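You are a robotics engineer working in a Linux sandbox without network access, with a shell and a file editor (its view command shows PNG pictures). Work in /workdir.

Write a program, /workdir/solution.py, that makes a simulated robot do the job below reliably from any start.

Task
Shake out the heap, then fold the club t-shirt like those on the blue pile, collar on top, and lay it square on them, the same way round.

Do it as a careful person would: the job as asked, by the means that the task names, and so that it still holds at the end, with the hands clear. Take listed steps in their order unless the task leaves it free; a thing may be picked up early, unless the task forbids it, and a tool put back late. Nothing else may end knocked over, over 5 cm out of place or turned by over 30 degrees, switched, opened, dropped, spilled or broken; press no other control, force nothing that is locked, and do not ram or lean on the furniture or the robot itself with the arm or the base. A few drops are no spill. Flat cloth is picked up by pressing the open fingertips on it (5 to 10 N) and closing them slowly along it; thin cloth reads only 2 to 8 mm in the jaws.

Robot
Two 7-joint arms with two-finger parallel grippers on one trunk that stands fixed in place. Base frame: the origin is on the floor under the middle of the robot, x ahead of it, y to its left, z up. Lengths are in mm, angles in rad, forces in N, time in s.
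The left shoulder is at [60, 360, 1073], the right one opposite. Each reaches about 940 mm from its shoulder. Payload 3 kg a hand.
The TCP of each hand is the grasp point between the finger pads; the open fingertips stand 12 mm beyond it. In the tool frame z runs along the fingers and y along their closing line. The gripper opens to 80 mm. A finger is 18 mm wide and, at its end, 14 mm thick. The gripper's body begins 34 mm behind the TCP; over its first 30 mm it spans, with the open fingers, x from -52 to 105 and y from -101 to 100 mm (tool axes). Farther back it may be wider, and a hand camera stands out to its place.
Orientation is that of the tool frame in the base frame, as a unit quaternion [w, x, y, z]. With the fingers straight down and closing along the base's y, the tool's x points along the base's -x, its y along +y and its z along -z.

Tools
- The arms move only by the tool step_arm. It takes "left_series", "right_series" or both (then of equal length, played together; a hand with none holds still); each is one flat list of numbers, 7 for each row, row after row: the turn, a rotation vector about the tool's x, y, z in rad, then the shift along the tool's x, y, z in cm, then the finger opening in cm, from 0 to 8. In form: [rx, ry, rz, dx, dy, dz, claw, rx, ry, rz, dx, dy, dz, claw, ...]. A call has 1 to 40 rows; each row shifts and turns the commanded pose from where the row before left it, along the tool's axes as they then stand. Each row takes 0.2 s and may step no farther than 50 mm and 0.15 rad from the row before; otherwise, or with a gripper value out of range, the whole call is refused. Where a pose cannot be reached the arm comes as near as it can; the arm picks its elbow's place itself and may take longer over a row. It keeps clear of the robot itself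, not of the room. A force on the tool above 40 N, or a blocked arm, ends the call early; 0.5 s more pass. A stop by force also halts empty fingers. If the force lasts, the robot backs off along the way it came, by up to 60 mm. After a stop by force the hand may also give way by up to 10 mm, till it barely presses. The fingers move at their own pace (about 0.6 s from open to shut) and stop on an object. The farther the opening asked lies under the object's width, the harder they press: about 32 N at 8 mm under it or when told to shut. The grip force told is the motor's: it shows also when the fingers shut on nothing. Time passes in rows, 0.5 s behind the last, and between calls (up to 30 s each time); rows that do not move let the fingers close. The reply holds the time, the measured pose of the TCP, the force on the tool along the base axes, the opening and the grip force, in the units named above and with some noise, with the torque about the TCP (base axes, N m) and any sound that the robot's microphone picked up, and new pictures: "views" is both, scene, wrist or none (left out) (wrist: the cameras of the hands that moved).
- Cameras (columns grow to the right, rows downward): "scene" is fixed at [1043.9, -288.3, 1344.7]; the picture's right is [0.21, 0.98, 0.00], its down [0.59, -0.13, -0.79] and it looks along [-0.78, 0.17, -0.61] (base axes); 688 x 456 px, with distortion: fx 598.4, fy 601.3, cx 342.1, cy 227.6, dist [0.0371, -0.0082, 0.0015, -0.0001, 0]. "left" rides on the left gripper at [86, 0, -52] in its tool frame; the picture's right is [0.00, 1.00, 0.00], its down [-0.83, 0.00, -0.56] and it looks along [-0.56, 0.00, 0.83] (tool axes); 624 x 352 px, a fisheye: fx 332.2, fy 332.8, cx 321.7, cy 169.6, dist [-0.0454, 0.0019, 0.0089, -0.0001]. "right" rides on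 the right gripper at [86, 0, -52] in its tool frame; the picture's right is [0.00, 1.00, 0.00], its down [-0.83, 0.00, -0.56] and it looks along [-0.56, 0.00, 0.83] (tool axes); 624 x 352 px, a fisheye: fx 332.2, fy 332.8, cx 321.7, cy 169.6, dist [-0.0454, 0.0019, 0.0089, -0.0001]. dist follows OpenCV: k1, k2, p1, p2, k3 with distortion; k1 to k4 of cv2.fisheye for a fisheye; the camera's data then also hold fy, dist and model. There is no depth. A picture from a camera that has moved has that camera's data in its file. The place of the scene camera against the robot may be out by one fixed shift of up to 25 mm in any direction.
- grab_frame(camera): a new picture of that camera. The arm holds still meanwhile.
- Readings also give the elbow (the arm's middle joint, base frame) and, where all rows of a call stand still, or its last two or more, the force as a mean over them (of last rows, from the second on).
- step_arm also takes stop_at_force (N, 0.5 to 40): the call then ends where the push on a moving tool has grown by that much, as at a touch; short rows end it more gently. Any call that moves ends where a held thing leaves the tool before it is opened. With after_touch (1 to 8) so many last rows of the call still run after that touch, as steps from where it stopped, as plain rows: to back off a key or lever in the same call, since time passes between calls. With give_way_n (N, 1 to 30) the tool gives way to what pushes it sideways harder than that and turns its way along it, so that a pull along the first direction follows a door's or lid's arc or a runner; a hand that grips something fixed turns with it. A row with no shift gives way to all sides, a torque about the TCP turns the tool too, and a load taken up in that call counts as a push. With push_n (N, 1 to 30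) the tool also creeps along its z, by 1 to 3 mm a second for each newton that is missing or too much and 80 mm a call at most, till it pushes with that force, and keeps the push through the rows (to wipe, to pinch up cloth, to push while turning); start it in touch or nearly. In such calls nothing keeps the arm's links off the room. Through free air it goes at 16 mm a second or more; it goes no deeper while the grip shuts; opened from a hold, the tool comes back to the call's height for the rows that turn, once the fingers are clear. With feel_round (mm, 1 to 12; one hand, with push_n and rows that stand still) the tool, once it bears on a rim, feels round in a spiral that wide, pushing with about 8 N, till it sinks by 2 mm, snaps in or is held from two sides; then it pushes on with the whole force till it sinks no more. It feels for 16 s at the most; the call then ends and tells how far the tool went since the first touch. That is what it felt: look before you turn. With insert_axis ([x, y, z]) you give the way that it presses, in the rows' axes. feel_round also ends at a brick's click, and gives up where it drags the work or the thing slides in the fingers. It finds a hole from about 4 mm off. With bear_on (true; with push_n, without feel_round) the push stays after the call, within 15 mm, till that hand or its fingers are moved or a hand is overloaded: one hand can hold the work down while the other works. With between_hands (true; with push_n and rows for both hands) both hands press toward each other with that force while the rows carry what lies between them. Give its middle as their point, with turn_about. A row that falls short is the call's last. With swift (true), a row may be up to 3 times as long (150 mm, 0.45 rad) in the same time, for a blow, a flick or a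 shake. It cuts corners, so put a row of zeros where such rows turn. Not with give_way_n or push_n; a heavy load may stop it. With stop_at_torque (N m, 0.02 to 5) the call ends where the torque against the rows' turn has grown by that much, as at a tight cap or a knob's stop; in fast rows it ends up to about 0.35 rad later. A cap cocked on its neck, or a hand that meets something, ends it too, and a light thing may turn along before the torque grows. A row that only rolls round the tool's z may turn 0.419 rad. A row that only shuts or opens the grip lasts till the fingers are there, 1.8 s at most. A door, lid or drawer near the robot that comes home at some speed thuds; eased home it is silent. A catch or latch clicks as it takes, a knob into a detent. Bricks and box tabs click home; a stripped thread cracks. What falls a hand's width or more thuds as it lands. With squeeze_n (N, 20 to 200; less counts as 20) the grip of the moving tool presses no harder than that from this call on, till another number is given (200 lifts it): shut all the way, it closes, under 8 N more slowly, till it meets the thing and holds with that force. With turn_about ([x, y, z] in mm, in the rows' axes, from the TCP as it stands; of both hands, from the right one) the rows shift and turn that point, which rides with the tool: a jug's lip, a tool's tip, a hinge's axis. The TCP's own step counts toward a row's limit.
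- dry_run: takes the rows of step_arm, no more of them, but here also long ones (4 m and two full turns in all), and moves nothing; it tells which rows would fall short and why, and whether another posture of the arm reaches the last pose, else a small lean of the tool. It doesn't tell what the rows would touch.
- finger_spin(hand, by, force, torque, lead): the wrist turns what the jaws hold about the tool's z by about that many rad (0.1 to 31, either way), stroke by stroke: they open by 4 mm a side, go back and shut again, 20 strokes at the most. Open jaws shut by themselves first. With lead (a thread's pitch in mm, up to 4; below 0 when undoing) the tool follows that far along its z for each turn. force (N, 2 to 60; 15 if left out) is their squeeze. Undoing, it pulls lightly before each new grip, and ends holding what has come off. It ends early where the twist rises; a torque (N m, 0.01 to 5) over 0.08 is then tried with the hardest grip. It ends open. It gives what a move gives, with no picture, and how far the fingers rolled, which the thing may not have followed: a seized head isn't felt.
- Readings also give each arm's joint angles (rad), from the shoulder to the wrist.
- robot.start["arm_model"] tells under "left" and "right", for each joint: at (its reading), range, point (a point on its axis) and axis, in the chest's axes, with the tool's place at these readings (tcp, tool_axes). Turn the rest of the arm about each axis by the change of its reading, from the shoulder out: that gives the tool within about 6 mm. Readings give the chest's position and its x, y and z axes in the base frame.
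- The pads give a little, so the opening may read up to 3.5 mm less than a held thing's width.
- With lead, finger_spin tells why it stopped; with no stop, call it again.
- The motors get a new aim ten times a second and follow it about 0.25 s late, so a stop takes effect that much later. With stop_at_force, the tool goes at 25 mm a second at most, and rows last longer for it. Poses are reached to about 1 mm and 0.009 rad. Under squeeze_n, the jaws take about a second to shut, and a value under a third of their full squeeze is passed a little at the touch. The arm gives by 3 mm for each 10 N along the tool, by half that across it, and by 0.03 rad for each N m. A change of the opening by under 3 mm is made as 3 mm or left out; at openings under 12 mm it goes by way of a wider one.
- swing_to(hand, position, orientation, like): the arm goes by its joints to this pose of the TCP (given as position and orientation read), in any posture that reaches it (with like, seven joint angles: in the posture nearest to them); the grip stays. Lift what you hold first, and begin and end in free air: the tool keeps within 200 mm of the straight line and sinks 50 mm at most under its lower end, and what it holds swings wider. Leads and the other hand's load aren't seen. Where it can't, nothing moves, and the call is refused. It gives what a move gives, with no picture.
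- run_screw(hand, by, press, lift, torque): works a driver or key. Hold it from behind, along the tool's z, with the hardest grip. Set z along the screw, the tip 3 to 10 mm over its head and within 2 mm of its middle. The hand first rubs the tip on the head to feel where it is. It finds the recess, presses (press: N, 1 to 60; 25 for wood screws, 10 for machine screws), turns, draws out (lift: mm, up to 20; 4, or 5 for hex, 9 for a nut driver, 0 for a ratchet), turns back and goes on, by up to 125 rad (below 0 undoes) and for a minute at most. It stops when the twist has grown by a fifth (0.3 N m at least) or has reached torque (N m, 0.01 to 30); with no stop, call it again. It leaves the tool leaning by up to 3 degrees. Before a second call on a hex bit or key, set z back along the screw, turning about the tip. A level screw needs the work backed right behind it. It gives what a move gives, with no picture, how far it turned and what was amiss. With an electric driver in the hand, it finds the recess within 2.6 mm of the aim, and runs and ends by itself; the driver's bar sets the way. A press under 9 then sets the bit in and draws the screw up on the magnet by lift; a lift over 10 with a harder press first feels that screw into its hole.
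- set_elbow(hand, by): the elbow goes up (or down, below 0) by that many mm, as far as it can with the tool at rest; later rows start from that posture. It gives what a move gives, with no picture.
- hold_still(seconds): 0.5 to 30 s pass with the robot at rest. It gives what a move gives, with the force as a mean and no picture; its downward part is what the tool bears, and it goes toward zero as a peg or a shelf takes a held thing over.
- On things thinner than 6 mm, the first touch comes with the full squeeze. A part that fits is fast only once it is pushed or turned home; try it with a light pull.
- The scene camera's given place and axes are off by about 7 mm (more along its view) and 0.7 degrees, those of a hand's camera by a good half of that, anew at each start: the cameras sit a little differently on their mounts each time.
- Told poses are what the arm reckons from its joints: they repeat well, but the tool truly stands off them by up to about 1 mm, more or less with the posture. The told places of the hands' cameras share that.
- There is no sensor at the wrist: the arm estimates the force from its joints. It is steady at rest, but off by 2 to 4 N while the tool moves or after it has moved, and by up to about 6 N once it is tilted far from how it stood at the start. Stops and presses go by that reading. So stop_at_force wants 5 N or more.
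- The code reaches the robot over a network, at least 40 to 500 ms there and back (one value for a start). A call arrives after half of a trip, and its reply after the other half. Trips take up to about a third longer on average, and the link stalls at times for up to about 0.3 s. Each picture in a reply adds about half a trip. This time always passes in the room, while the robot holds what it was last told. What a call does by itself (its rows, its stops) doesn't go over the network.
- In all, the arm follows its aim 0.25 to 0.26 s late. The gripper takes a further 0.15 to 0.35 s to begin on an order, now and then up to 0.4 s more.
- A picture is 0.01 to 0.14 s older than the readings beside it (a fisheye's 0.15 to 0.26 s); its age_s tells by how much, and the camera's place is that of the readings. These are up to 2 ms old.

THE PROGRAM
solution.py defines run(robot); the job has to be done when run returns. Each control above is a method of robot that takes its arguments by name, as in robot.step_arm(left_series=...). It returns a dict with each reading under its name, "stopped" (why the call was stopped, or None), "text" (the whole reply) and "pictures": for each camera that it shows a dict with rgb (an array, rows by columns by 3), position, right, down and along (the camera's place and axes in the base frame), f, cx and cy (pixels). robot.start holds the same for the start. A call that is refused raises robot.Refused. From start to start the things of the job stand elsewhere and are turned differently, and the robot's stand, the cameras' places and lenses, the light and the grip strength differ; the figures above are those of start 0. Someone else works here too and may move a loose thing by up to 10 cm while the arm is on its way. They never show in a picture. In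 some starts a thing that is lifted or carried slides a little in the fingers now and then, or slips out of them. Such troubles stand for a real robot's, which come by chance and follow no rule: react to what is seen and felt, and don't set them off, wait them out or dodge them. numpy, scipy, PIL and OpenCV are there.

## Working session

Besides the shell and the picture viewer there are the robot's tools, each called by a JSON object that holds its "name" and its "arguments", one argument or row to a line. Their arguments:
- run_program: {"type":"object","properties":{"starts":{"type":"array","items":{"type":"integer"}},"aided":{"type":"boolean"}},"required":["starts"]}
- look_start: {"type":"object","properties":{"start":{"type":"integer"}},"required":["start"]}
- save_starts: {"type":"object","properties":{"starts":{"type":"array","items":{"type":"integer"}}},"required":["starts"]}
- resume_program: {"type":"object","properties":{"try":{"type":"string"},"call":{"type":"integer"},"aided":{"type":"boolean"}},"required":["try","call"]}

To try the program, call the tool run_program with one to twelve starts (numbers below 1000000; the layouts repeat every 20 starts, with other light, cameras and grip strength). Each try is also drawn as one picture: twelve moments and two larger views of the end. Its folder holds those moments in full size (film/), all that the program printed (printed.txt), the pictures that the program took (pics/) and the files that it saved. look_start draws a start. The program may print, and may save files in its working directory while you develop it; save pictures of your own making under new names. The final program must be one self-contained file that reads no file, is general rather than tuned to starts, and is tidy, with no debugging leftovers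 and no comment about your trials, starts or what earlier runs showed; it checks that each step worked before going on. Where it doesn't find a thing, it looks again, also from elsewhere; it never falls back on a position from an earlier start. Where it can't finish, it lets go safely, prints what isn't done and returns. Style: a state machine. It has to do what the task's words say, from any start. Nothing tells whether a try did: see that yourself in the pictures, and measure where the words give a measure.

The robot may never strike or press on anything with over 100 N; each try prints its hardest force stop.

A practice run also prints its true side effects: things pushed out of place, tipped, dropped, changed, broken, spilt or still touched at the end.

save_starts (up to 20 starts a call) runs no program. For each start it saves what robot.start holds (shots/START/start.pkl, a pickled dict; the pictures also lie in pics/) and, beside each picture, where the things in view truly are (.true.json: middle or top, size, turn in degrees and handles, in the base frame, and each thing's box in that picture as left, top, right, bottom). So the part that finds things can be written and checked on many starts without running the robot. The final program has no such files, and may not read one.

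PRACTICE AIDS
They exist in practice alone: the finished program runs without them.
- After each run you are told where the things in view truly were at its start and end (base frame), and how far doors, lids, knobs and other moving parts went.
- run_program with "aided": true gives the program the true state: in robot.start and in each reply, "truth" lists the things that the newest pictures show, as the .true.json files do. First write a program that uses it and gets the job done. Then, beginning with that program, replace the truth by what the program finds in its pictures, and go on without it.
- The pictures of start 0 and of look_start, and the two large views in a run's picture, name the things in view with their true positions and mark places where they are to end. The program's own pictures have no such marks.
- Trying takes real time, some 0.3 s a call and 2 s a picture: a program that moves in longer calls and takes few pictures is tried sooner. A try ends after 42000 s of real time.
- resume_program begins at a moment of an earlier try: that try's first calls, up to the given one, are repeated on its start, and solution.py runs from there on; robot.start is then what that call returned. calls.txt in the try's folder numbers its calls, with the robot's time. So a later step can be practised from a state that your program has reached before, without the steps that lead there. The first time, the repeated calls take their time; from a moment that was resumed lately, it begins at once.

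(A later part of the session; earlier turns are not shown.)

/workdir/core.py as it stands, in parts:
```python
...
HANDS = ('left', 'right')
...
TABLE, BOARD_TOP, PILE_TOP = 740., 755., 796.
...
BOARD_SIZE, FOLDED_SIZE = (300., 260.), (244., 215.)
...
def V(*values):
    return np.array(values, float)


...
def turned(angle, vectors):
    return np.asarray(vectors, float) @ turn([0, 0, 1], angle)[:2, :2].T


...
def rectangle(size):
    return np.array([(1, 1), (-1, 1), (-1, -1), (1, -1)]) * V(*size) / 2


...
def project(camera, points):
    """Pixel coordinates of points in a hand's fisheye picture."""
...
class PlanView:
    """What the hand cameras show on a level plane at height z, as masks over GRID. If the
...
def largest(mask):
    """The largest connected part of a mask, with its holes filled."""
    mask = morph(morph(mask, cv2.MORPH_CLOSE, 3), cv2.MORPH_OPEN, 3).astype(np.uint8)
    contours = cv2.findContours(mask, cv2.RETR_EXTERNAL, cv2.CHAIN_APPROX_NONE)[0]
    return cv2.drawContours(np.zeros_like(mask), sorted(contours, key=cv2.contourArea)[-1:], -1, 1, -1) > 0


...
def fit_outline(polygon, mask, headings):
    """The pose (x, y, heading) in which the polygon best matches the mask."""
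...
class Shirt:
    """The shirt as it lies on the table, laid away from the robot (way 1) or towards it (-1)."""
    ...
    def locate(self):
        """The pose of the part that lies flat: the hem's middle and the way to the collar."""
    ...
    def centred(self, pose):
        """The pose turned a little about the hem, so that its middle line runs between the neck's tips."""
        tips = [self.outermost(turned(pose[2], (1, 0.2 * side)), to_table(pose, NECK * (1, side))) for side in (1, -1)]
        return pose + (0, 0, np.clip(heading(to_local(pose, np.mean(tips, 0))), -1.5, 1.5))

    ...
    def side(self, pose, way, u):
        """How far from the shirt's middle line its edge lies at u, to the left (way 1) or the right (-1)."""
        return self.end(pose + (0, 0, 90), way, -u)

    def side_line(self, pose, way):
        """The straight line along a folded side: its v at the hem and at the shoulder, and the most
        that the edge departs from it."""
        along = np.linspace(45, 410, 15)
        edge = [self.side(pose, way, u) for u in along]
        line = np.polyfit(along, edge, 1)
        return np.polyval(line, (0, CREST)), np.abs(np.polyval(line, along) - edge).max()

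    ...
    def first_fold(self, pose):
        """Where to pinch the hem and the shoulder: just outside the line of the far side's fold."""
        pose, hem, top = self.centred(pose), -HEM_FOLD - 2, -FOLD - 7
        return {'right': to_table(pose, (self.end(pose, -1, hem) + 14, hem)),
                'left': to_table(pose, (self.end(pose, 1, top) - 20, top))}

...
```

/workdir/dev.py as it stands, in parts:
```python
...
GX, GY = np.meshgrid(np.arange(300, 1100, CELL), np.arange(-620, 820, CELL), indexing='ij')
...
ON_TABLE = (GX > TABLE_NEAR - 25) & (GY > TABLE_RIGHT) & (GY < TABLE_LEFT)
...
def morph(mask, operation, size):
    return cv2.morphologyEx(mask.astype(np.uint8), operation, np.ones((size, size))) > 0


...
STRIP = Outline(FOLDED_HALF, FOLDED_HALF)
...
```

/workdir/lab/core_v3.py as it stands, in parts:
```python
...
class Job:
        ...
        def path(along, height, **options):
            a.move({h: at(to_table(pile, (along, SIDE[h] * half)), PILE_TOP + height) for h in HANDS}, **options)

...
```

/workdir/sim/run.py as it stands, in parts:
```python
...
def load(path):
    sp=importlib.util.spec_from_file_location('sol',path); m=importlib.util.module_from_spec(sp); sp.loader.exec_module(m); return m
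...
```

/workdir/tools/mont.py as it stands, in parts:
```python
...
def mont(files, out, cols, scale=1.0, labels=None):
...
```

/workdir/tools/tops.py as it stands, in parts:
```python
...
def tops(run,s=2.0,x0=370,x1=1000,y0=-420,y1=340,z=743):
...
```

{"name": "run_program", "arguments": {
  "starts": [115,121,104,101,42,46,9,10],
  "aided": true
}}

```text
start 115: the program ran to its end; ended at 12 s after 4 calls; force stops 0; side effects: none; picture: runs/027_start115/film.png
truly, at the start (base frame, mm): club t-shirt middle [621.0, -220.0, 775.0], its own corners (two of the hem, then the upper outer ends) [[702.0, -225.0, 742.0], [626.0, -243.0, 741.0], [604.0, -122.0, 741.0], [682.0, -293.0, 743.0]], the middle of its top edge [530.0, -167.0, 741.0], 17% lying open; parts box middle [462.0, -685.0, 1060.0], turned -174.0 degrees; parts box middle [452.0, -683.0, 1012.0], turned -177.0 degrees; parts box middle [461.0, -677.0, 972.0], turned -177.0 degrees; folded club t-shirt middle [637.0, 87.0, 786.0], turned -93.0 degrees; folded club t-shirt middle [635.0, 87.0, 765.0], turned -96.0 degrees; parts box middle [685.0, -681.0, 1050.0], turned -178.0 degrees; shirt board middle [635.0, 88.0, 747.0], turned -95.0 degrees; parts box middle [689.0, -678.0, 1002.0], turned -179.0 degrees; parts box middle [682.0, -683.0, 967.0], turned -180.0 degrees
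truly, at the end (base frame, mm): club t-shirt middle [621.0, -220.0, 775.0], its own corners (two of the hem, then the upper outer ends) [[702.0, -225.0, 742.0], [626.0, -243.0, 741.0], [604.0, -122.0, 741.0], [682.0, -293.0, 743.0]], the middle of its top edge [530.0, -167.0, 741.0], 17% lying open; folded club t-shirt middle [637.0, 87.0, 786.0], turned -93.0 degrees
0 True 2.1 [array([0.3, 0. , 0. , 1.6, 0.1, 1.6, 0.4]), array([-0. , -0.1,  0.3,  1.8,  0.1,  1.6,  0.3])]
60 True 4.7 [array([ 0.2, -0.2, -0. ,  2. ,  0.2,  1.5,  1.3]), array([ 0.1, -0.1,  0.4,  1.8, -0.1,  1.6, -0.6])]
-60 True 8.6 [array([ 0.5,  0. ,  0.1,  1.7, -0.1,  1.6, -0.5]), array([-0.2, -0.3,  0.2,  2. ,  0.2,  1.5,  1.1])]
0 True 12.2 [array([ 0.1, -0.1, -0.2,  1.8, -0. ,  1.6, -0.2]), array([ 0.6,  0.8,  0.5,  0.5, -0.3,  2. ,  0.9])]

start 121: the program ran to its end; ended at 12 s after 4 calls; force stops 0; side effects: none; picture: runs/027_start121/film.png
truly, at the start (base frame, mm): club t-shirt middle [639.0, -200.0, 775.0], its own corners (two of the hem, then the upper outer ends) [[558.0, -195.0, 742.0], [634.0, -177.0, 741.0], [656.0, -298.0, 741.0], [578.0, -127.0, 743.0]], the middle of its top edge [730.0, -253.0, 741.0], 17% lying open; parts box middle [452.0, -683.0, 1012.0], turned -177.0 degrees; parts box middle [461.0, -677.0, 972.0], turned -177.0 degrees; folded club t-shirt middle [656.0, 132.0, 786.0], turned -63.0 degrees; folded club t-shirt middle [653.0, 135.0, 765.0], turned -65.0 degrees; parts box middle [685.0, -681.0, 1050.0], turned -178.0 degrees; parts box middle [689.0, -678.0, 1002.0], turned -179.0 degrees; parts box middle [697.0, -682.0, 1110.0], turned -178.0 degrees; shirt board middle [654.0, 132.0, 747.0], turned -64.0 degrees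; parts box middle [682.0, -683.0, 967.0], turned -180.0 degrees
truly, at the end (base frame, mm): club t-shirt middle [639.0, -200.0, 775.0], its own corners (two of the hem, then the upper outer ends) [[558.0, -195.0, 742.0], [634.0, -177.0, 741.0], [656.0, -298.0, 741.0], [578.0, -127.0, 743.0]], the middle of its top edge [730.0, -253.0, 741.0], 17% lying open; folded club t-shirt middle [656.0, 132.0, 786.0], turned -63.0 degrees
0 True 2.0 [array([0.4, 0. , 0. , 1.6, 0.1, 1.7, 0.4]), array([ 0.1, -0.1,  0.2,  1.7,  0.1,  1.6,  0.3])]
60 True 4.6 [array([ 0.2, -0.2, -0. ,  2. ,  0.2,  1.5,  1.3]), array([ 0.2, -0.1,  0.3,  1.8, -0.1,  1.6, -0.6])]
-60 True 8.6 [array([ 0.5,  0. ,  0.1,  1.7, -0.1,  1.6, -0.5]), array([-0.1, -0.3,  0.2,  2. ,  0.2,  1.5,  1.1])]
0 True 11.7 [array([ 0.1, -0.1, -0.2,  1.8, -0. ,  1.6, -0.2]), array([ 0.6,  0.8,  0.5,  0.5, -0.2,  2. ,  0.9])]

start 104: the program ran to its end; ended at 11 s after 4 calls; force stops 0; side effects: none; picture: runs/027_start104/film.png
truly, at the start (base frame, mm): club t-shirt middle [621.0, -220.0, 775.0], its own corners (two of the hem, then the upper outer ends) [[702.0, -225.0, 742.0], [626.0, -243.0, 741.0], [604.0, -122.0, 741.0], [682.0, -293.0, 743.0]], the middle of its top edge [530.0, -167.0, 741.0], 17% lying open; folded club t-shirt middle [684.0, 139.0, 786.0], turned -102.0 degrees; folded club t-shirt middle [682.0, 138.0, 765.0], turned -104.0 degrees; shirt board middle [682.0, 141.0, 747.0], turned -103.0 degrees; parts box middle [452.0, -683.0, 1012.0], turned -178.0 degrees; parts box middle [462.0, -686.0, 1060.0], turned -174.0 degrees; parts box middle [461.0, -677.0, 972.0], turned -177.0 degrees; parts box middle [685.0, -681.0, 1050.0], turned -178.0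 degrees
truly, at the end (base frame, mm): club t-shirt middle [621.0, -220.0, 775.0], its own corners (two of the hem, then the upper outer ends) [[702.0, -225.0, 742.0], [626.0, -243.0, 741.0], [604.0, -122.0, 741.0], [682.0, -293.0, 743.0]], the middle of its top edge [530.0, -167.0, 741.0], 17% lying open; folded club t-shirt middle [684.0, 139.0, 786.0], turned -102.0 degrees
0 True 1.8 [array([0.3, 0. , 0. , 1.6, 0.1, 1.6, 0.4]), array([ 0.1, -0.1,  0.2,  1.7,  0.1,  1.6,  0.3])]
60 True 4.2 [array([ 0.2, -0.2,  0. ,  2. ,  0.2,  1.5,  1.3]), array([ 0.2, -0.1,  0.3,  1.8, -0.1,  1.6, -0.6])]
-60 True 8.0 [array([ 0.5,  0. ,  0.1,  1.7, -0.1,  1.6, -0.5]), array([-0.1, -0.3,  0.2,  2. ,  0.2,  1.5,  1.1])]
0 True 10.9 [array([ 0.1, -0.1, -0.2,  1.8, -0. ,  1.6, -0.2]), array([ 0.6,  0.8,  0.5,  0.5, -0.2,  2. ,  0.9])]

start 101: the program ran to its end; ended at 12 s after 4 calls; force stops 0; side effects: none; picture: runs/027_start101/film.png
truly, at the start (base frame, mm): club t-shirt middle [639.0, -200.0, 775.0], its own corners (two of the hem, then the upper outer ends) [[558.0, -195.0, 742.0], [634.0, -177.0, 741.0], [656.0, -298.0, 741.0], [578.0, -127.0, 743.0]], the middle of its top edge [730.0, -253.0, 741.0], 17% lying open; folded club t-shirt middle [656.0, 132.0, 786.0], turned -63.0 degrees; folded club t-shirt middle [653.0, 135.0, 765.0], turned -65.0 degrees; parts box middle [458.0, -678.0, 1120.0], turned 178.0 degrees; parts box middle [462.0, -685.0, 1060.0], turned -174.0 degrees; parts box middle [452.0, -683.0, 1012.0], turned -177.0 degrees; parts box middle [461.0, -677.0, 972.0], turned -177.0 degrees; shirt board middle [654.0, 132.0, 747.0], turned -64.0 degrees; parts box middle [685.0, -681.0, 1050.0], turned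 -178.0 degrees; parts box middle [689.0, -678.0, 1002.0], turned -179.0 degrees; parts box middle [682.0, -683.0, 967.0], turned -180.0 degrees
truly, at the end (base frame, mm): club t-shirt middle [639.0, -200.0, 775.0], its own corners (two of the hem, then the upper outer ends) [[558.0, -195.0, 742.0], [634.0, -177.0, 741.0], [656.0, -298.0, 741.0], [578.0, -127.0, 743.0]], the middle of its top edge [730.0, -253.0, 741.0], 17% lying open; folded club t-shirt middle [656.0, 132.0, 786.0], turned -63.0 degrees
0 True 1.9 [array([ 0.4,  0. , -0. ,  1.6,  0.1,  1.6,  0.4]), array([ 0.1, -0.1,  0.1,  1.7,  0.1,  1.6,  0.3])]
60 True 4.4 [array([ 0.3, -0.2, -0.1,  2. ,  0.2,  1.5,  1.3]), array([ 0.3, -0.1,  0.2,  1.8, -0.1,  1.6, -0.6])]
-60 True 8.4 [array([ 0.5,  0. ,  0.1,  1.7, -0.1,  1.6, -0.5]), array([-0. , -0.3,  0.1,  2. ,  0.2,  1.5,  1.1])]
0 True 11.5 [array([ 0.1, -0.1, -0.3,  1.8, -0.1,  1.6, -0.2]), array([ 0.6,  0.8,  0.4,  0.5, -0.1,  2. ,  0.9])]

start 42: the program ran to its end; ended at 12 s after 4 calls; force stops 0; side effects: none; picture: runs/027_start42/film.png
truly, at the start (base frame, mm): club t-shirt middle [621.0, -220.0, 775.0], its own corners (two of the hem, then the upper outer ends) [[702.0, -225.0, 742.0], [626.0, -243.0, 741.0], [604.0, -122.0, 741.0], [682.0, -293.0, 743.0]], the middle of its top edge [530.0, -167.0, 741.0], 17% lying open; parts box middle [458.0, -678.0, 1120.0], turned 178.0 degrees; parts box middle [462.0, -685.0, 1060.0], turned -174.0 degrees; parts box middle [452.0, -683.0, 1012.0], turned -177.0 degrees; parts box middle [461.0, -677.0, 972.0], turned -177.0 degrees; folded club t-shirt middle [602.0, 203.0, 786.0], turned -88.0 degrees; parts box middle [685.0, -681.0, 1050.0], turned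 -178.0 degrees; parts box middle [697.0, -682.0, 1110.0], turned -178.0 degrees; parts box middle [689.0, -678.0, 1002.0], turned -179.0 degrees; folded club t-shirt middle [599.0, 207.0, 765.0], turned -90.0 degrees; parts box middle [682.0, -683.0, 967.0], turned -180.0 degrees; shirt board middle [599.0, 204.0, 747.0], turned -89.0 degrees
truly, at the end (base frame, mm): club t-shirt middle [621.0, -220.0, 775.0], its own corners (two of the hem, then the upper outer ends) [[702.0, -225.0, 742.0], [626.0, -243.0, 741.0], [604.0, -122.0, 741.0], [682.0, -293.0, 743.0]], the middle of its top edge [530.0, -167.0, 741.0], 17% lying open; folded club t-shirt middle [602.0, 203.0, 786.0], turned -88.0 degrees
0 True 2.2 [array([0.4, 0. , 0. , 1.6, 0.1, 1.7, 0.4]), array([-0. , -0.1,  0.3,  1.7,  0.1,  1.6,  0.3])]
60 True 4.8 [array([ 0.2, -0.2, -0. ,  2. ,  0.2,  1.5,  1.3]), array([ 0.1, -0.1,  0.4,  1.8, -0.1,  1.6, -0.6])]
-60 True 8.7 [array([ 0.5,  0. ,  0.1,  1.7, -0.1,  1.6, -0.5]), array([-0.2, -0.3,  0.3,  2. ,  0.3,  1.5,  1.1])]
0 True 11.7 [array([ 0.1, -0.1, -0.2,  1.8, -0. ,  1.6, -0.2]), array([ 0.6,  0.8,  0.6,  0.5, -0.3,  2. ,  0.9])]

start 46: the program ran to its end; ended at 12 s after 4 calls; force stops 0; side effects: none; picture: runs/027_start46/film.png
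truly, at the start (base frame, mm): club t-shirt middle [639.0, -200.0, 775.0], its own corners (two of the hem, then the upper outer ends) [[558.0, -195.0, 742.0], [634.0, -177.0, 741.0], [656.0, -298.0, 741.0], [578.0, -127.0, 743.0]], the middle of its top edge [730.0, -253.0, 741.0], 17% lying open; folded club t-shirt middle [637.0, 82.0, 786.0], turned -75.0 degrees; parts box middle [461.0, -677.0, 972.0], turned -177.0 degrees; parts box middle [452.0, -683.0, 1012.0], turned -177.0 degrees; folded club t-shirt middle [635.0, 92.0, 765.0], turned -77.0 degrees; shirt board middle [634.0, 83.0, 747.0], turned -76.0 degrees; parts box middle [689.0, -678.0, 1002.0], turned -179.0 degrees; parts box middle [682.0, -683.0, 967.0], turned -180.0 degrees
truly, at the end (base frame, mm): club t-shirt middle [639.0, -200.0, 775.0], its own corners (two of the hem, then the upper outer ends) [[558.0, -195.0, 742.0], [634.0, -177.0, 741.0], [656.0, -298.0, 741.0], [578.0, -127.0, 743.0]], the middle of its top edge [730.0, -253.0, 741.0], 17% lying open; folded club t-shirt middle [637.0, 82.0, 786.0], turned -75.0 degrees
0 True 2.0 [array([ 0.4,  0. , -0. ,  1.6,  0.1,  1.7,  0.4]), array([-0. , -0.1,  0.3,  1.7,  0.1,  1.6,  0.3])]
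60 True 4.5 [array([ 0.3, -0.2, -0.1,  2. ,  0.2,  1.5,  1.3]), array([ 0.1, -0.1,  0.4,  1.8, -0.1,  1.6, -0.6])]
-60 True 8.4 [array([ 0.5,  0. ,  0.1,  1.7, -0.1,  1.6, -0.5]), array([-0.2, -0.3,  0.2,  2. ,  0.2,  1.5,  1.1])]
0 True 11.5 [array([ 0.1, -0.1, -0.3,  1.8, -0. ,  1.6, -0.2]), array([ 0.6,  0.8,  0.5,  0.5, -0.2,  2. ,  0.9])]

start 9: the program ran to its end; ended at 14 s after 4 calls; force stops 0; side effects: none; picture: runs/027_start9/film.png
truly, at the start (base frame, mm): club t-shirt middle [639.0, -200.0, 775.0], its own corners (two of the hem, then the upper outer ends) [[558.0, -196.0, 742.0], [634.0, -177.0, 741.0], [655.0, -298.0, 741.0], [578.0, -127.0, 743.0]], the middle of its top edge [730.0, -253.0, 741.0], 17% lying open; folded club t-shirt middle [651.0, 132.0, 786.0], turned -113.0 degrees; folded club t-shirt middle [650.0, 140.0, 765.0], turned -116.0 degrees; shirt board middle [649.0, 134.0, 747.0], turned -115.0 degrees; parts box middle [452.0, -683.0, 1012.0], turned -178.0 degrees; parts box middle [461.0, -677.0, 972.0], turned -177.0 degrees; parts box middle [685.0, -681.0, 1050.0], turned -178.0 degrees; parts box middle [689.0, -678.0, 1002.0], turned -179.0 degrees; parts box middle [682.0, -684.0, 967.0], turned -180.0 degrees
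truly, at the end (base frame, mm): club t-shirt middle [639.0, -200.0, 775.0], its own corners (two of the hem, then the upper outer ends) [[558.0, -196.0, 742.0], [634.0, -177.0, 741.0], [655.0, -298.0, 741.0], [578.0, -127.0, 743.0]], the middle of its top edge [730.0, -253.0, 741.0], 17% lying open; folded club t-shirt middle [651.0, 132.0, 786.0], turned -113.0 degrees
0 True 2.1 [array([ 0.4,  0. , -0. ,  1.6,  0.1,  1.6,  0.4]), array([ 0.1, -0.1,  0.2,  1.7,  0.1,  1.6,  0.3])]
60 True 5.1 [array([ 0.3, -0.2, -0. ,  2. ,  0.2,  1.5,  1.3]), array([ 0.2, -0.1,  0.3,  1.8, -0.1,  1.6, -0.6])]
-60 True 9.5 [array([ 0.5,  0. ,  0.1,  1.7, -0.1,  1.6, -0.5]), array([-0.1, -0.3,  0.2,  2. ,  0.2,  1.5,  1.1])]
0 True 13.1 [array([ 0.1, -0.1, -0.3,  1.8, -0. ,  1.6, -0.2]), array([ 0.6,  0.8,  0.5,  0.5, -0.2,  2. ,  0.9])]

start 10: the program ran to its end; ended at 14 s after 4 calls; force stops 0; side effects: none; picture: runs/027_start10/film.png
truly, at the start (base frame, mm): club t-shirt middle [639.0, -200.0, 775.0], its own corners (two of the hem, then the upper outer ends) [[558.0, -195.0, 742.0], [634.0, -177.0, 741.0], [656.0, -298.0, 741.0], [578.0, -127.0, 743.0]], the middle of its top edge [730.0, -253.0, 741.0], 17% lying open; parts box middle [452.0, -683.0, 1012.0], turned -177.0 degrees; parts box middle [461.0, -677.0, 972.0], turned -177.0 degrees; parts box middle [462.0, -685.0, 1060.0], turned -174.0 degrees; folded club t-shirt middle [682.0, 128.0, 786.0], turned -64.0 degrees; folded club t-shirt middle [679.0, 131.0, 765.0], turned -66.0 degrees; shirt board middle [679.0, 128.0, 747.0], turned -65.0 degrees; parts box middle [689.0, -678.0, 1002.0], turned -179.0 degrees; parts box middle [682.0, -683.0, 967.0], turned -180.0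 degrees
truly, at the end (base frame, mm): club t-shirt middle [639.0, -200.0, 775.0], its own corners (two of the hem, then the upper outer ends) [[558.0, -195.0, 742.0], [634.0, -177.0, 741.0], [656.0, -298.0, 741.0], [578.0, -127.0, 743.0]], the middle of its top edge [730.0, -253.0, 741.0], 17% lying open; folded club t-shirt middle [682.0, 128.0, 786.0], turned -64.0 degrees
0 True 2.3 [array([0.4, 0. , 0. , 1.6, 0.1, 1.7, 0.4]), array([ 0. , -0.1,  0.2,  1.8,  0.1,  1.6,  0.3])]
60 True 5.3 [array([ 0.3, -0.2, -0. ,  2. ,  0.2,  1.5,  1.3]), array([ 0.2, -0.1,  0.3,  1.8, -0.1,  1.6, -0.6])]
-60 True 9.7 [array([ 0.5,  0. ,  0.1,  1.7, -0.1,  1.6, -0.5]), array([-0.1, -0.3,  0.2,  2. ,  0.2,  1.5,  1.1])]
0 True 13.2 [array([ 0.1, -0.1, -0.2,  1.8, -0. ,  1.6, -0.2]), array([ 0.6,  0.8,  0.5,  0.5, -0.2,  2. ,  0.9])]
```

```bash
cd /workdir; cat > lab/cal.py <<'E'
import sys,pickle,glob; sys.path[:0]=['/workdir/tools','/workdir']
import core as m; from core import *
def plan(camera, middle, half, z):
    cells = middle + np.mgrid[-half[0]:half[0] + 1, -half[1]:half[1] + 1].transpose(1, 2, 0)
    picture = cv2.GaussianBlur(camera['rgb'], (0, 0), 0.7)
    return cv2.remap(picture, *project(camera, np.dstack([cells, np.full(cells.shape[:2], z)])), cv2.INTER_LINEAR)
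def err(first, second, middle):
    wide, patch = (plan(c, middle, (110 + s, 80 + s), TABLE + 45) for c, s in ((second, 45), (first, 0)))
    _, score, _, (col, row) = cv2.minMaxLoc(cv2.matchTemplate(wide, patch, cv2.TM_CCOEFF_NORMED))
    return turned(90, V(row, col) - 45) / 3 ** .5, score
def board(c):
    return fit_outline(rectangle(V(*BOARD_SIZE) - 8), PlanView([c], BOARD_TOP).covered, range(-90, 90, 10))
for f in sorted(glob.glob('runs/027*/cal.pkl')):
    o=pickle.load(open(f,'rb')); t=[x for x in o['truth'] if x['name']=='shirt board'][0]; tr=V(*t['centre'][:2],t['yaw']+90)
    s=f[9:-8]
    for h,mid,c in (('left',(655,150),o[0]['left']),('right',(645,-210),o['far']['right'])):
        e,sc=err(o[60][h],o[-60][h],V(*mid)); b=board(c)-tr
        s+=f' | {h} est {e.round(1)} sc {sc:.2f} boarderr {b.round(1)} resid {(b[:2]-e).round(1)}'
    print(s)
E
python3 lab/cal.py
```

```text
start10 | left est [2.9 5.2] sc 0.99 boarderr [ 0.3  3.7 -0.1] resid [-2.6 -1.5] | right est [ 3.5 -0.6] sc 0.99 boarderr [ 1.1 -0.1  0.1] resid [-2.4  0.5]
start101 | left est [-0.6 -2.9] sc 0.99 boarderr [-2.5 -3.3 -0.2] resid [-2.  -0.4] | right est [ 1.2 -1.2] sc 0.98 boarderr [-4.5 -4.7 -0.1] resid [-5.7 -3.5]
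start104 | left est [-1.7 -0.6] sc 1.00 boarderr [-4.6 -0.6  0.1] resid [-2.9 -0. ] | right est [-1.7 -3.5] sc 0.99 boarderr [-5.7 -3.2  0.3] resid [-4.   0.3]
start115 | left est [-9.8 -6.9] sc 1.00 boarderr [-15.   -6.3   0.2] resid [-5.2  0.6] | right est [ 2.9 -1.7] sc 0.98 boarderr [-3.8  1.   0.5] resid [-6.7  2.7]
start121 | left est [-0.6 -1.2] sc 0.99 boarderr [-1.8 -2.5 -0.3] resid [-1.2 -1.4] | right est [-0.6  6.9] sc 0.98 boarderr [-1.5  2.  -0.8] resid [-1. -5.]
start42 | left est [1.7 0.6] sc 0.99 boarderr [ 0.9 -1.6 -0.5] resid [-0.9 -2.2] | right est [-2.3 -3.5] sc 0.99 boarderr [-2.4 -7.3 -0.4] resid [-0.1 -3.8]
start46 | left est [-4.   1.7] sc 0.99 boarderr [-4.2  2.8 -0.1] resid [-0.1  1. ] | right est [ 2.9 -0. ] sc 0.99 boarderr [ 5.1 -3.  -0. ] resid [ 2.2 -3. ]
start9 | left est [-1.2 -1.7] sc 1.00 boarderr [-1.9 -0.4  0.5] resid [-0.7  1.3] | right est [-4.  -5.8] sc 0.99 boarderr [-2.4 -6.3  0.1] resid [ 1.7 -0.5]
```

```bash
cd /workdir; grep -B3 "== fold_first_side" runs/026_start115/printed.txt | grep "pinch\|put_d" | cut -c1-140;  grep -B3 "== fold_first_side" runs/026_start121/printed.txt | grep "pinch\|put_d" | cut -c1-140; cat > lab/ff.py <<'E'
import sys,pickle,glob,os; sys.path[:0]=['/workdir/tools','/workdir']
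from geo import load
import core as m; from core import *
E={'115':{'left':(-9.8,-6.9),'right':(2.9,-1.7)},'121':{'left':(-.6,-1.2),'right':(-.6,6.9)},'104':{'left':(-1.7,-.6),'right':(-1.7,-3.5)},'101':{'left':(-.6,-2.9),'right':(1.2,-1.2)}}
def cams(run,n,cal=True,hs=HANDS):
    out=[]
    for h in hs:
        f=f'runs/{run}/pics/{n}_{h}.png'
        if not os.path.exists(f): continue
        c=load(f)
        if cal and run[-3:] in E: c['position']=V(*c['position'])-V(*E[run[-3:]][h],0)
        out.append(c)
    return out
def shirt(run,n,cal=True,way=-1,z=TABLE+5,hs=HANDS):
    v=PlanView(cams(run,n,cal,hs),z,V(590,395,3)); return Shirt(largest(v.blue),v,way)
if __name__=='__main__':
  for run,pairs in (('026_start115',(('065','070'),('097','101'),('111','116'))),('026_start121',(('115','120'),('168','173'))),('023_start104',(('066','072'),)),('023_start101',(('069','080'),('168','177')))):
    for a,b in pairs:
        for cal in (0,1):
            s=shirt(run,a,cal); p=s.locate(); pc=s.centred(p); ff=s.first_fold(p)
            t=shirt(run,b,cal); q=t.centred(t.locate()); e,_=t.side_line(q,1)
            print(run[-3:],a,cal,'fit',p.round(1),pc[2].round(1),'far',[round(s.side(pc,-1,u)) for u in (30,230)],'pinch',ff['right'].round(),ff['left'].round(),'| after',q.round(1),'far',[round(t.side(q,-1,u)) for u in (30,230)],'edge',e.round())
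E
python3 lab/ff.py
```

```text
 #46 pinch n17 194+6.4 l[676,96,774]e2 g3.5 q0.3,-0.4,0.7 r[654,-311,774]e2 g3.5 q-0.0,0.0,0.5 
 #47 put_down n30 200+0.7 l[468,44,765]e2 g3.5 q0.5,-0.1,0.8 r[471,-366,764]e1 g3.5 q-0.1,0.0,0.7 
 #70 pinch n16 302+6.6 l[702,111,773]e3 g3.5 q0.4,-0.5,0.7 r[695,-306,773]e2 g3.7 q-0.1,0.1,0.6 
 #71 put_down n30 308+0.6 l[473,51,763]e3 g3.2 q0.6,-0.3,0.8 r[470,-371,765]e2 g3.5 q-0.1,0.1,0.7 
 #83 pinch n17 352+2.5 l[670,104,772]e3 g3.0 q0.3,-0.3,0.7 r[656,-308,774]e2 g3.5 q-0.0,0.0,0.5 
 #84 put_down n30 359+0.6 l[469,46,764]e2 g3.0 q0.5,-0.1,0.8 r[470,-370,765]e2 g3.5 q-0.1,0.0,0.7 
 #95 pinch n16 401+3.8 l[670,115,774]e1 g3.5 q0.3,-0.3,0.7 r[673,-292,774]e3 g3.7 q-0.0,0.0,0.5 
 #96 put_down n30 408+0.8 l[470,47,764]e1 g3.5 q0.5,-0.1,0.8 r[471,-364,764]e2 g3.7 q-0.1,0.0,0.7 
 #126 pinch n17 539+6.4 l[700,100,773]e2 g3.9 q0.4,-0.4,0.7 r[685,-307,773]e3 g3.5 q0.1,-0.1,0.6 
 #127 put_down n30 546+0.8 l[470,46,763]e3 g3.9 q0.6,-0.2,0.8 r[472,-366,763]e3 g3.5 q0.1,-0.0,0.7 
 #139 pinch n17 586+3.4 l[670,104,773]e3 g3.2 q0.3,-0.3,0.7 r[648,-306,774]e3 g3.5 q0.1,-0.1,0.5 
 #140 put_down n30 593+0.6 l[469,47,765]e2 g3.2 q0.5,-0.1,0.8 r[468,-369,765]e3 g3.5 q0.1,-0.1,0.7 
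 #151 pinch n17 638+6.3 l[673,106,775]e3 g3.2 q0.3,-0.3,0.7 r[651,-300,774]e3 g4.1 q0.1,-0.1,0.5 
 #152 put_down n30 645+0.8 l[472,47,764]e2 g3.0 q0.5,-0.1,0.8 r[472,-365,763]e3 g3.9 q0.1,-0.1,0.7 
 #85 pinch n17 380+6.9 l[720,116,774]e3 g3.4 q0.3,-0.3,0.8 r[701,-304,773]e3 g3.9 q-0.0,0.0,0.6 
 #86 put_down n30 387+0.9 l[472,52,763]e3 g3.1 q0.5,-0.1,0.8 r[472,-372,763]e3 g3.6 q-0.1,0.0,0.7 
 #131 pinch n17 590+7.0 l[703,116,775]e2 g3.9 q0.4,-0.4,0.7 r[683,-301,774]e1 g4.8 q0.1,-0.1,0.6 
 #132 put_down n30 596+0.7 l[472,49,766]e5 g3.6 q0.6,-0.2,0.8 r[470,-371,764]e1 g4.5 q0.0,-0.0,0.7 
115 065 0 fit [ 556.6 -335.3   88.7] 88.7 far [-177, -169] pinch [ 652. -310.] [678.  96.] | after [ 505.9 -389.5   88. ] far [-165, -166] edge [62. 72.]
115 065 1 fit [ 565.  -329.3   88.5] 88.5 far [-178, -169] pinch [ 661. -304.] [688. 104.] | after [ 514.1 -384.6   88.1] far [-167, -167] edge [72. 83.]
115 097 0 fit [ 599.7 -323.6   91.1] 91.6 far [-167, -171] pinch [ 694. -304.] [699. 110.] | after [ 512.7 -388.6   88.4] far [-167, -167] edge [64. 78.]
115 097 1 fit [ 610.6 -318.1   91.4] 92.0 far [-167, -172] pinch [ 705. -298.] [707. 118.] | after [ 520. -383.   88.] far [-169, -168] edge [73. 92.]
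115 111 0 fit [ 561.3 -330.2   90.7] 90.2 far [-169, -168] pinch [ 656. -306.] [672. 106.] | after [ 509.5 -393.6   88.4] far [-168, -168] edge [64. 76.]
115 111 1 fit [ 570.5 -325.3   90.5] 90.3 far [-170, -169] pinch [ 665. -300.] [680. 112.] | after [ 519.4 -386.3   88.3] far [-168, -168] edge [76. 90.]
121 115 0 fit [ 604.1 -320.5   89.4] 89.9 far [-170, -165] pinch [ 699. -302.] [717. 114.] | after [ 545.6 -388.2   88.5] far [-168, -177] edge [99. 97.]
121 115 1 fit [ 606.3 -324.    89.9] 89.7 far [-168, -165] pinch [ 701. -306.] [720. 114.] | after [ 547.7 -392.9   88.7] far [-166, -175] edge [101.  97.]
121 168 0 fit [ 587.7 -321.    88.9] 89.7 far [-166, -171] pinch [ 683. -302.] [702. 118.] | after [ 547.2 -392.6   89.7] far [-171, -171] edge [99. 95.]
121 168 1 fit [ 587.4 -325.7   88.8] 89.0 far [-166, -169] pinch [ 683. -304.] [707. 114.] | after [ 547.9 -395.5   89.2] far [-170, -169] edge [99. 99.]
104 066 0 fit [ 579.2 -324.6   90.1] 91.4 far [-162, -175] pinch [ 674. -306.] [681. 110.] | after [ 540.1 -389.7   90.1] far [-178, -166] edge [98. 95.]
104 066 1 fit [ 582.3 -322.8   90.5] 91.3 far [-161, -173] pinch [ 677. -304.] [684. 114.] | after [ 542.3 -386.8   89.9] far [-178, -165] edge [98. 97.]
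101 069 0 fit [ 556.6 -310.7   87.4] 88.5 far [-167, -173] pinch [ 652. -302.] [680. 110.] | after [ 669.4 -289.7  100.9] far [-156, -172] edge [154. 194.]
101 069 1 fit [ 554.8 -308.1   87.2] 88.5 far [-168, -173] pinch [ 650. -300.] [678. 112.] | after [ 666.6 -287.5  100.7] far [-159, -172] edge [153. 193.]Traceback (most recent call last):
  File "/workdir/lab/ff.py", line 22, in <module>
    print(run[-3:],a,cal,'fit',p.round(1),pc[2].round(1),'far',[round(s.side(pc,-1,u)) for u in (30,230)],'pinch',ff['right'].round(),ff['left'].round(),'| after',q.round(1),'far',[round(t.side(q,-1,u)) for u in (30,230)],'edge',e.round())
                                                                      ~~~~~~^^^^^^^^^
  File "/workdir/core.py", line 584, in side
    return self.end(pose + (0, 0, 90), way, -u)
           ~~~~~~~~^^^^^^^^^^^^^^^^^^^^^^^^^^^^
  File "/workdir/core.py", line 579, in end
    raise Lost('the shirt is not where it should be')
core.Lost: the shirt is not where it should be
```

```bash
cd /workdir; cat > lab/yl.py <<'E'
import sys; sys.path[:0]=['/workdir/lab','/workdir/tools','/workdir']
from ff import *; from tops import tops; from mont import mont
def bl(c,z):
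    u,v=project(c,np.dstack([GX,GY,np.full_like(GX,z)])); aside=np.abs(u-c['cx'])
    seen=(u>1)&(u<622)&(v>1)&(v<350)&~((v>228)&(aside>80)&(aside<160+.9*(v-228)))&ON_TABLE
    r,g,b=cv2.split(cv2.remap(cv2.GaussianBlur(c['rgb'],(0,0),.7),u,v,cv2.INTER_LINEAR).astype(np.float32))
    B=(b-r)/(b+r+12); t=np.percentile(B[seen],35); return B-t,seen,t,(r,g,b)
for run,ns in (('026_start121',('115','133','187','106','052','044')),('026_start115',('065','097','111')),('025_start42',('090',)),('023_start104',('066',)),('023_start101',('069',)),('021_start46',None),('017_start7',None),('017_start9',None)):
    ns=ns or [t[0] for t in tops('runs/'+run,8)][5:12]
    for n in ns:
        s=shirt(run,n); inner=morph(s.mask,cv2.MORPH_ERODE,9); o=f'{run[-4:]} {n} {s.face_up}'
        for c in cams(run,n):
            B,seen,t,rgb=bl(c,745); x=np.sort(B[inner&seen])
            if len(x)>2000: o+=f' | table {t:.2f} cloth {np.median(x):.2f} sorted@250,1000,2000,4000mm2 {x[[62,250,500,1000]].round(2)}'
        print(o)
for run,n in (('025_start42','090'),('024_start42','081'),('026_start121','187'),('026_start121','133')):
  try:
    s=shirt(run,n,z=748); p=fit_outline(STRIP.polygon,s.mask,range(-24,25,8)); print(run,p.round(),[round(s.side(p,1,u)-s.side(p,-1,u)) for u in (100,170,240,300,360,420)])
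  except Exception as e: print(run,e)
E
python3 lab/yl.py
```

```text
t121 115 True | table -0.28 cloth 0.62 sorted@250,1000,2000,4000mm2 [-0.25 -0.21 -0.13  0.18] | table -0.26 cloth 0.61 sorted@250,1000,2000,4000mm2 [-0.25 -0.2  -0.12  0.18]
t121 133 True | table -0.28 cloth 0.62 sorted@250,1000,2000,4000mm2 [-0.24 -0.19 -0.11  0.16] | table -0.26 cloth 0.61 sorted@250,1000,2000,4000mm2 [-0.25 -0.2  -0.11  0.18]
t121 187 True | table -0.28 cloth 0.61 sorted@250,1000,2000,4000mm2 [-0.24 -0.2  -0.12  0.17] | table -0.26 cloth 0.61 sorted@250,1000,2000,4000mm2 [-0.25 -0.21 -0.14  0.14]
t121 106 True | table -0.28 cloth 0.62 sorted@250,1000,2000,4000mm2 [-0.23 -0.19 -0.11  0.2 ] | table -0.26 cloth 0.61 sorted@250,1000,2000,4000mm2 [-0.23 -0.19 -0.1   0.2 ]
t121 052 False | table -0.28 cloth 0.62 sorted@250,1000,2000,4000mm2 [0.56 0.57 0.58 0.59] | table -0.26 cloth 0.61 sorted@250,1000,2000,4000mm2 [0.54 0.56 0.57 0.58]
t121 044 False | table -0.28 cloth 0.60 sorted@250,1000,2000,4000mm2 [0.54 0.55 0.56 0.57] | table -0.26 cloth 0.61 sorted@250,1000,2000,4000mm2 [0.53 0.55 0.56 0.57]
t115 065 True | table -0.23 cloth 0.60 sorted@250,1000,2000,4000mm2 [-0.26 -0.21 -0.08  0.21] | table -0.22 cloth 0.60 sorted@250,1000,2000,4000mm2 [-0.25 -0.19 -0.07  0.21]
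t115 097 True | table -0.23 cloth 0.59 sorted@250,1000,2000,4000mm2 [-0.26 -0.23 -0.14  0.18] | table -0.22 cloth 0.60 sorted@250,1000,2000,4000mm2 [-0.26 -0.21 -0.13  0.18]
t115 111 True | table -0.23 cloth 0.60 sorted@250,1000,2000,4000mm2 [-0.25 -0.21 -0.03  0.21] | table -0.22 cloth 0.60 sorted@250,1000,2000,4000mm2 [-0.25 -0.19 -0.04  0.21]
rt42 090 True | table -0.27 cloth 0.61 sorted@250,1000,2000,4000mm2 [-0.24 -0.2  -0.12  0.2 ] | table -0.24 cloth 0.60 sorted@250,1000,2000,4000mm2 [-0.25 -0.2  -0.12  0.19]
t104 066 True | table -0.25 cloth 0.61 sorted@250,1000,2000,4000mm2 [-0.25 -0.2  -0.07  0.21] | table -0.25 cloth 0.60 sorted@250,1000,2000,4000mm2 [-0.25 -0.2  -0.06  0.21]
t101 069 True | table -0.26 cloth 0.60 sorted@250,1000,2000,4000mm2 [-0.25 -0.19 -0.06  0.22] | table -0.25 cloth 0.60 sorted@250,1000,2000,4000mm2 [-0.25 -0.18 -0.04  0.22]
rt46 035 False | table -0.25 cloth 0.60 sorted@250,1000,2000,4000mm2 [0.51 0.54 0.55 0.57] | table -0.28 cloth 0.60 sorted@250,1000,2000,4000mm2 [0.53 0.55 0.56 0.57]
rt46 044 True | table -0.25 cloth 0.60 sorted@250,1000,2000,4000mm2 [-0.25 -0.21 -0.13  0.2 ] | table -0.27 cloth 0.59 sorted@250,1000,2000,4000mm2 [-0.24 -0.21 -0.11  0.19]
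rt46 054 True | table -0.25 cloth 0.60 sorted@250,1000,2000,4000mm2 [-0.25 -0.22 -0.14  0.19] | table -0.27 cloth 0.59 sorted@250,1000,2000,4000mm2 [-0.24 -0.21 -0.13  0.18]
rt46 064 False | table -0.26 cloth 0.59 sorted@250,1000,2000,4000mm2 [0.39 0.49 0.51 0.55] | table -0.28 cloth 0.59 sorted@250,1000,2000,4000mm2 [0.44 0.51 0.53 0.56]
rt46 072 False | table -0.25 cloth 0.59 sorted@250,1000,2000,4000mm2 [0.49 0.51 0.53 0.54]
rt46 080 False | table -0.27 cloth 0.60 sorted@250,1000,2000,4000mm2 [0.53 0.54 0.55 0.57]
rt46 087 False | table -0.25 cloth 0.60 sorted@250,1000,2000,4000mm2 [0.49 0.54 0.55 0.57] | table -0.28 cloth 0.59 sorted@250,1000,2000,4000mm2 [0.48 0.51 0.53 0.55]
art7 028 False | table -0.23 cloth 0.60 sorted@250,1000,2000,4000mm2 [0.53 0.55 0.56 0.57]
art7 037 False | table -0.29 cloth 0.60 sorted@250,1000,2000,4000mm2 [0.53 0.54 0.55 0.56] | table -0.23 cloth 0.60 sorted@250,1000,2000,4000mm2 [0.51 0.53 0.54 0.56]
art7 046 True | table -0.29 cloth 0.60 sorted@250,1000,2000,4000mm2 [-0.25 -0.23 -0.16  0.16] | table -0.23 cloth 0.60 sorted@250,1000,2000,4000mm2 [-0.26 -0.22 -0.12  0.2 ]
art7 054 False | table -0.29 cloth 0.60 sorted@250,1000,2000,4000mm2 [0.55 0.57 0.58 0.58] | table -0.23 cloth 0.61 sorted@250,1000,2000,4000mm2 [0.52 0.56 0.57 0.58]
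art7 063 True | table -0.29 cloth 0.60 sorted@250,1000,2000,4000mm2 [-0.25 -0.23 -0.14  0.2 ] | table -0.23 cloth 0.61 sorted@250,1000,2000,4000mm2 [-0.26 -0.21 -0.11  0.21]
art7 069 False | table -0.29 cloth 0.60 sorted@250,1000,2000,4000mm2 [0.55 0.57 0.58 0.58] | table -0.23 cloth 0.61 sorted@250,1000,2000,4000mm2 [0.54 0.56 0.57 0.58]
art7 073 False | table -0.29 cloth 0.61 sorted@250,1000,2000,4000mm2 [0.51 0.53 0.55 0.57] | table -0.23 cloth 0.61 sorted@250,1000,2000,4000mm2 [0.52 0.54 0.56 0.57]
art9 028 False | table -0.20 cloth 0.59 sorted@250,1000,2000,4000mm2 [0.5  0.53 0.56 0.57]
art9 037 False | table -0.19 cloth 0.59 sorted@250,1000,2000,4000mm2 [0.55 0.56 0.56 0.57] | table -0.20 cloth 0.58 sorted@250,1000,2000,4000mm2 [0.52 0.54 0.55 0.56]
art9 047 True | table -0.19 cloth 0.59 sorted@250,1000,2000,4000mm2 [-0.26 -0.23 -0.14  0.17] | table -0.20 cloth 0.58 sorted@250,1000,2000,4000mm2 [-0.25 -0.22 -0.13  0.18]
art9 055 False | table -0.18 cloth 0.59 sorted@250,1000,2000,4000mm2 [0.55 0.56 0.57 0.57] | table -0.20 cloth 0.59 sorted@250,1000,2000,4000mm2 [0.53 0.55 0.55 0.56]
art9 065 False | table -0.18 cloth 0.59 sorted@250,1000,2000,4000mm2 [0.51 0.56 0.57 0.57] | table -0.20 cloth 0.58 sorted@250,1000,2000,4000mm2 [0.47 0.54 0.55 0.56]
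art9 074 True | table -0.18 cloth 0.59 sorted@250,1000,2000,4000mm2 [-0.26 -0.21 -0.07  0.2 ] | table -0.20 cloth 0.59 sorted@250,1000,2000,4000mm2 [-0.26 -0.2  -0.06  0.2 ]
art9 079 False | table -0.18 cloth 0.58 sorted@250,1000,2000,4000mm2 [0.5  0.53 0.55 0.56] | table -0.20 cloth 0.59 sorted@250,1000,2000,4000mm2 [0.48 0.52 0.54 0.56]
025_start42 [353. -82.  -1.] [210, 212, 214, 210, 210, 206]
024_start42 the shirt is not where it should be
026_start121 [ 350. -102.    2.] [194, 198, 196, 196, 194, 190]
026_start121 [ 328. -126.    4.] [198, 205, 201, 199, 211, 214]
```

```bash
cd /workdir; cat > lab/t.py <<'E'
import sys; sys.path[:0]=['/workdir/lab','/workdir/tools','/workdir']
from ff import *; from mont import mont
ims=[]
for n in ('187','190','133'):
  for cal in (0,1):
    v=PlanView(cams('026_start121',n,cal),748,V(580,399,4)); s=Shirt(largest(v.blue),v,1); print(n,cal,s.face_up,s.share)
    im=np.zeros(GX.shape+(3,),np.uint8); im[s.mask]=(90,0,0); im[v.blue]=(255,120,0); im[v.yellow]=(0,255,255); ims.append(np.ascontiguousarray(im[290:30:-1,350:180:-1]))
mont(ims,'view/a.png',6,1.6,['']*6)
E
python3 lab/t.py
```

```text
187 0 False 0.36330434782608695
187 1 True 0.4355652173913043
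190 0 False 0.3649782608695652
190 1 True 0.43473913043478263
133 0 True 0.42295652173913045
133 1 True 0.43230434782608695
```

View /workdir/view/a.png

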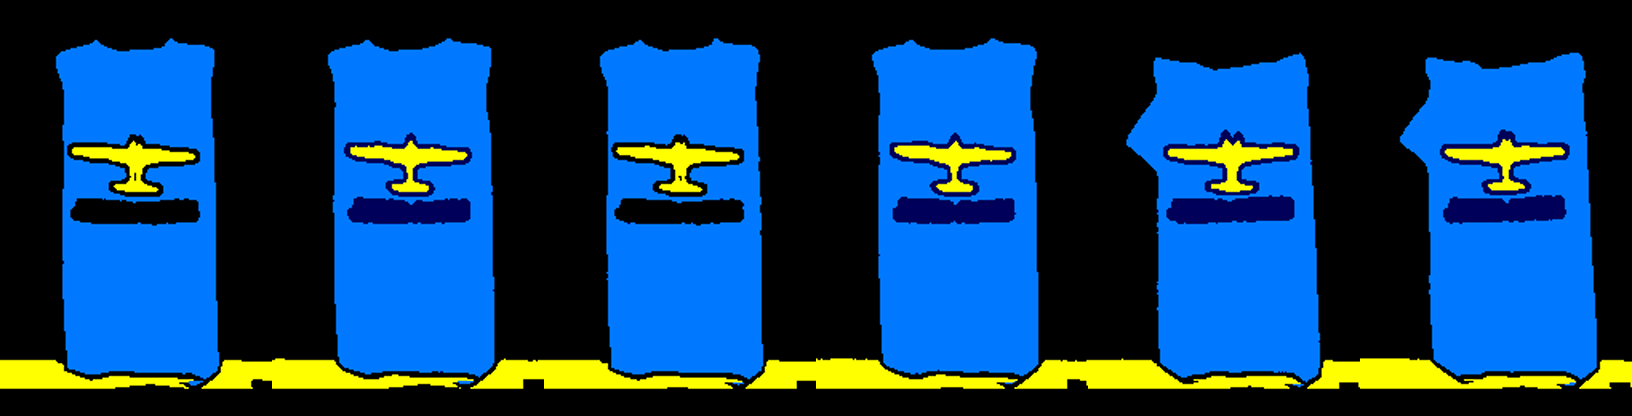

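```bash
cd /workdir; for r in 021_start42 021_start46 023_start101 023_start104 026_start121; do echo $r; grep -B5 "== fold_other_side -> [^s]" runs/$r/printed.txt | grep "fit\|check\|pinch\|put_d" | cut -c1-130; done; grep -h "pinch n3" runs/02[45]*/printed.txt | head -4 | cut -c1-140; cat > lab/t.py <<'E'
import sys; sys.path[:0]=['/workdir/lab','/workdir/tools','/workdir']
from ff import *; from mont import mont; from tops import tops
T=[]
for r in ('021_start42','021_start46','023_start101','023_start104'):
    A=tops('runs/'+r,1.5,420,880,-420,140)
    for i,(n,im) in enumerate(A):
        s=shirt(r,n)
        if .38<s.share<.56 and np.ptp(s.points[:,0])<260 and i and np.ptp(s.points[:,1])>440:
            T+=[(r[-3:]+' '+A[i-1][0],A[i-1][1]),(r[-3:]+' '+n,im)]
mont([np.uint8(255*(t[1]/255)**.7) for t in T],'view/a.png',4,1,[t[0] for t in T])
E
python3 lab/t.py
```

```text
021_start42
  fit [ 539. -393.   87.] down share 0.71
  check fold_other_side True [3, -8, 0, 6, 9, 7, 3] (14, 22, 20, 20, 22, 22, 26)
 #47 pinch n17 221+3.5 l[769,-30,777]e1 g3.8 q0.3,-0.4,0.7 r[687,-379,774]e1 g3.5 q-0.1,0.1,0.6 
 #48 put_down n7 223+0.7 l[644,-22,773]e2 g3.8 q0.4,-0.4,0.8 r[657,-377,772]e1 g3.5 q-0.1,0.1,0.5 
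021_start46
023_start101
  fit [ 549. -389.   90.] down share 0.72
  check fold_other_side True [3, 2, -14, 7, 7, 5, 5] (14, 22, 20, 20, 28, 22, 26)
 #60 pinch n17 262+3.4 l[771,-21,775]e1 g3.6 q0.2,-0.3,0.7 r[699,-371,774]e1 g3.4 q-0.1,0.1,0.6 
 #61 put_down n8 264+0.6 l[618,-21,771]e2 g3.6 q0.3,-0.3,0.7 r[642,-371,772]e1 g3.4 q-0.1,0.1,0.5 
  fit [ 549. -397.   90.] down share 0.7
  check fold_other_side True [5, 2, -16, 8, 19, 4, 4] (14, 22, 20, 20, 28, 22, 26)
 #140 pinch n17 627+2.9 l[771,-28,774]e2 g3.6 q0.3,-0.4,0.7 r[692,-376,774]e2 g3.9 q-0.1,0.1,0.6 
 #141 put_down n8 630+0.6 l[624,-27,772]e1 g3.6 q0.3,-0.4,0.7 r[648,-377,772]e2 g3.9 q-0.1,0.1,0.5 
023_start104
  fit [ 540. -390.   90.] down share 0.72
  check fold_other_side True [2, 0, -15, 11, 11, 5, 4] (14, 22, 20, 20, 28, 22, 26)
 #51 pinch n17 222+6.5 l[767,-30,776]e3 g3.8 q0.3,-0.4,0.7 r[698,-361,773]e3 g3.8 q-0.1,0.1,0.6 
 #52 put_down n9 225+0.6 l[610,-30,772]e3 g3.8 q0.4,-0.4,0.7 r[627,-361,772]e2 g3.8 q-0.1,0.1,0.4 
026_start121
  fit [ 546. -388.   87.] down share 0.73
  check fold_other_side True [3, 6, -8, 10, 4, 8, 3] (14, 22, 27, 20, 28, 22, 26)
 #89 pinch n18 403+6.6 l[774,-20,776]e2 g3.4 q0.3,-0.4,0.7 r[694,-379,773]e2 g3.6 q0.0,-0.0,0.6 
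 #90 put_down n8 405+0.7 l[621,-14,771]e3 g3.4 q0.4,-0.4,0.7 r[626,-378,771]e2 g3.6 q0.0,-0.0,0.4 
  fit [ 547. -393.   89.] down share 0.72
  check fold_other_side True [5, 6, -10, 6, 8, 4, 1] (14, 22, 27, 20, 28, 22, 26)
 #135 pinch n16 609+3.5 l[771,-26,776]e1 g3.4 q0.2,-0.3,0.7 r[703,-377,773]e2 g4.5 q-0.1,0.1,0.6 
 #136 put_down n8 611+0.6 l[612,-26,772]e1 g3.1 q0.2,-0.3,0.7 r[624,-377,772]e1 g4.5 q-0.1,0.1,0.4 
 #2 pinch n32 258+3.1 l[650,48,773]e1 g3.5 q0.5,-0.6,0.7 r[475,48,778]e4 g3.2 q-0.4,-0.8,0.1 
 #2 pinch n32 261+6.4 l[651,49,774]e2 g3.2 q0.5,-0.6,0.8 r[476,48,778]e3 g3.5 q-0.4,-0.8,0.1 
```

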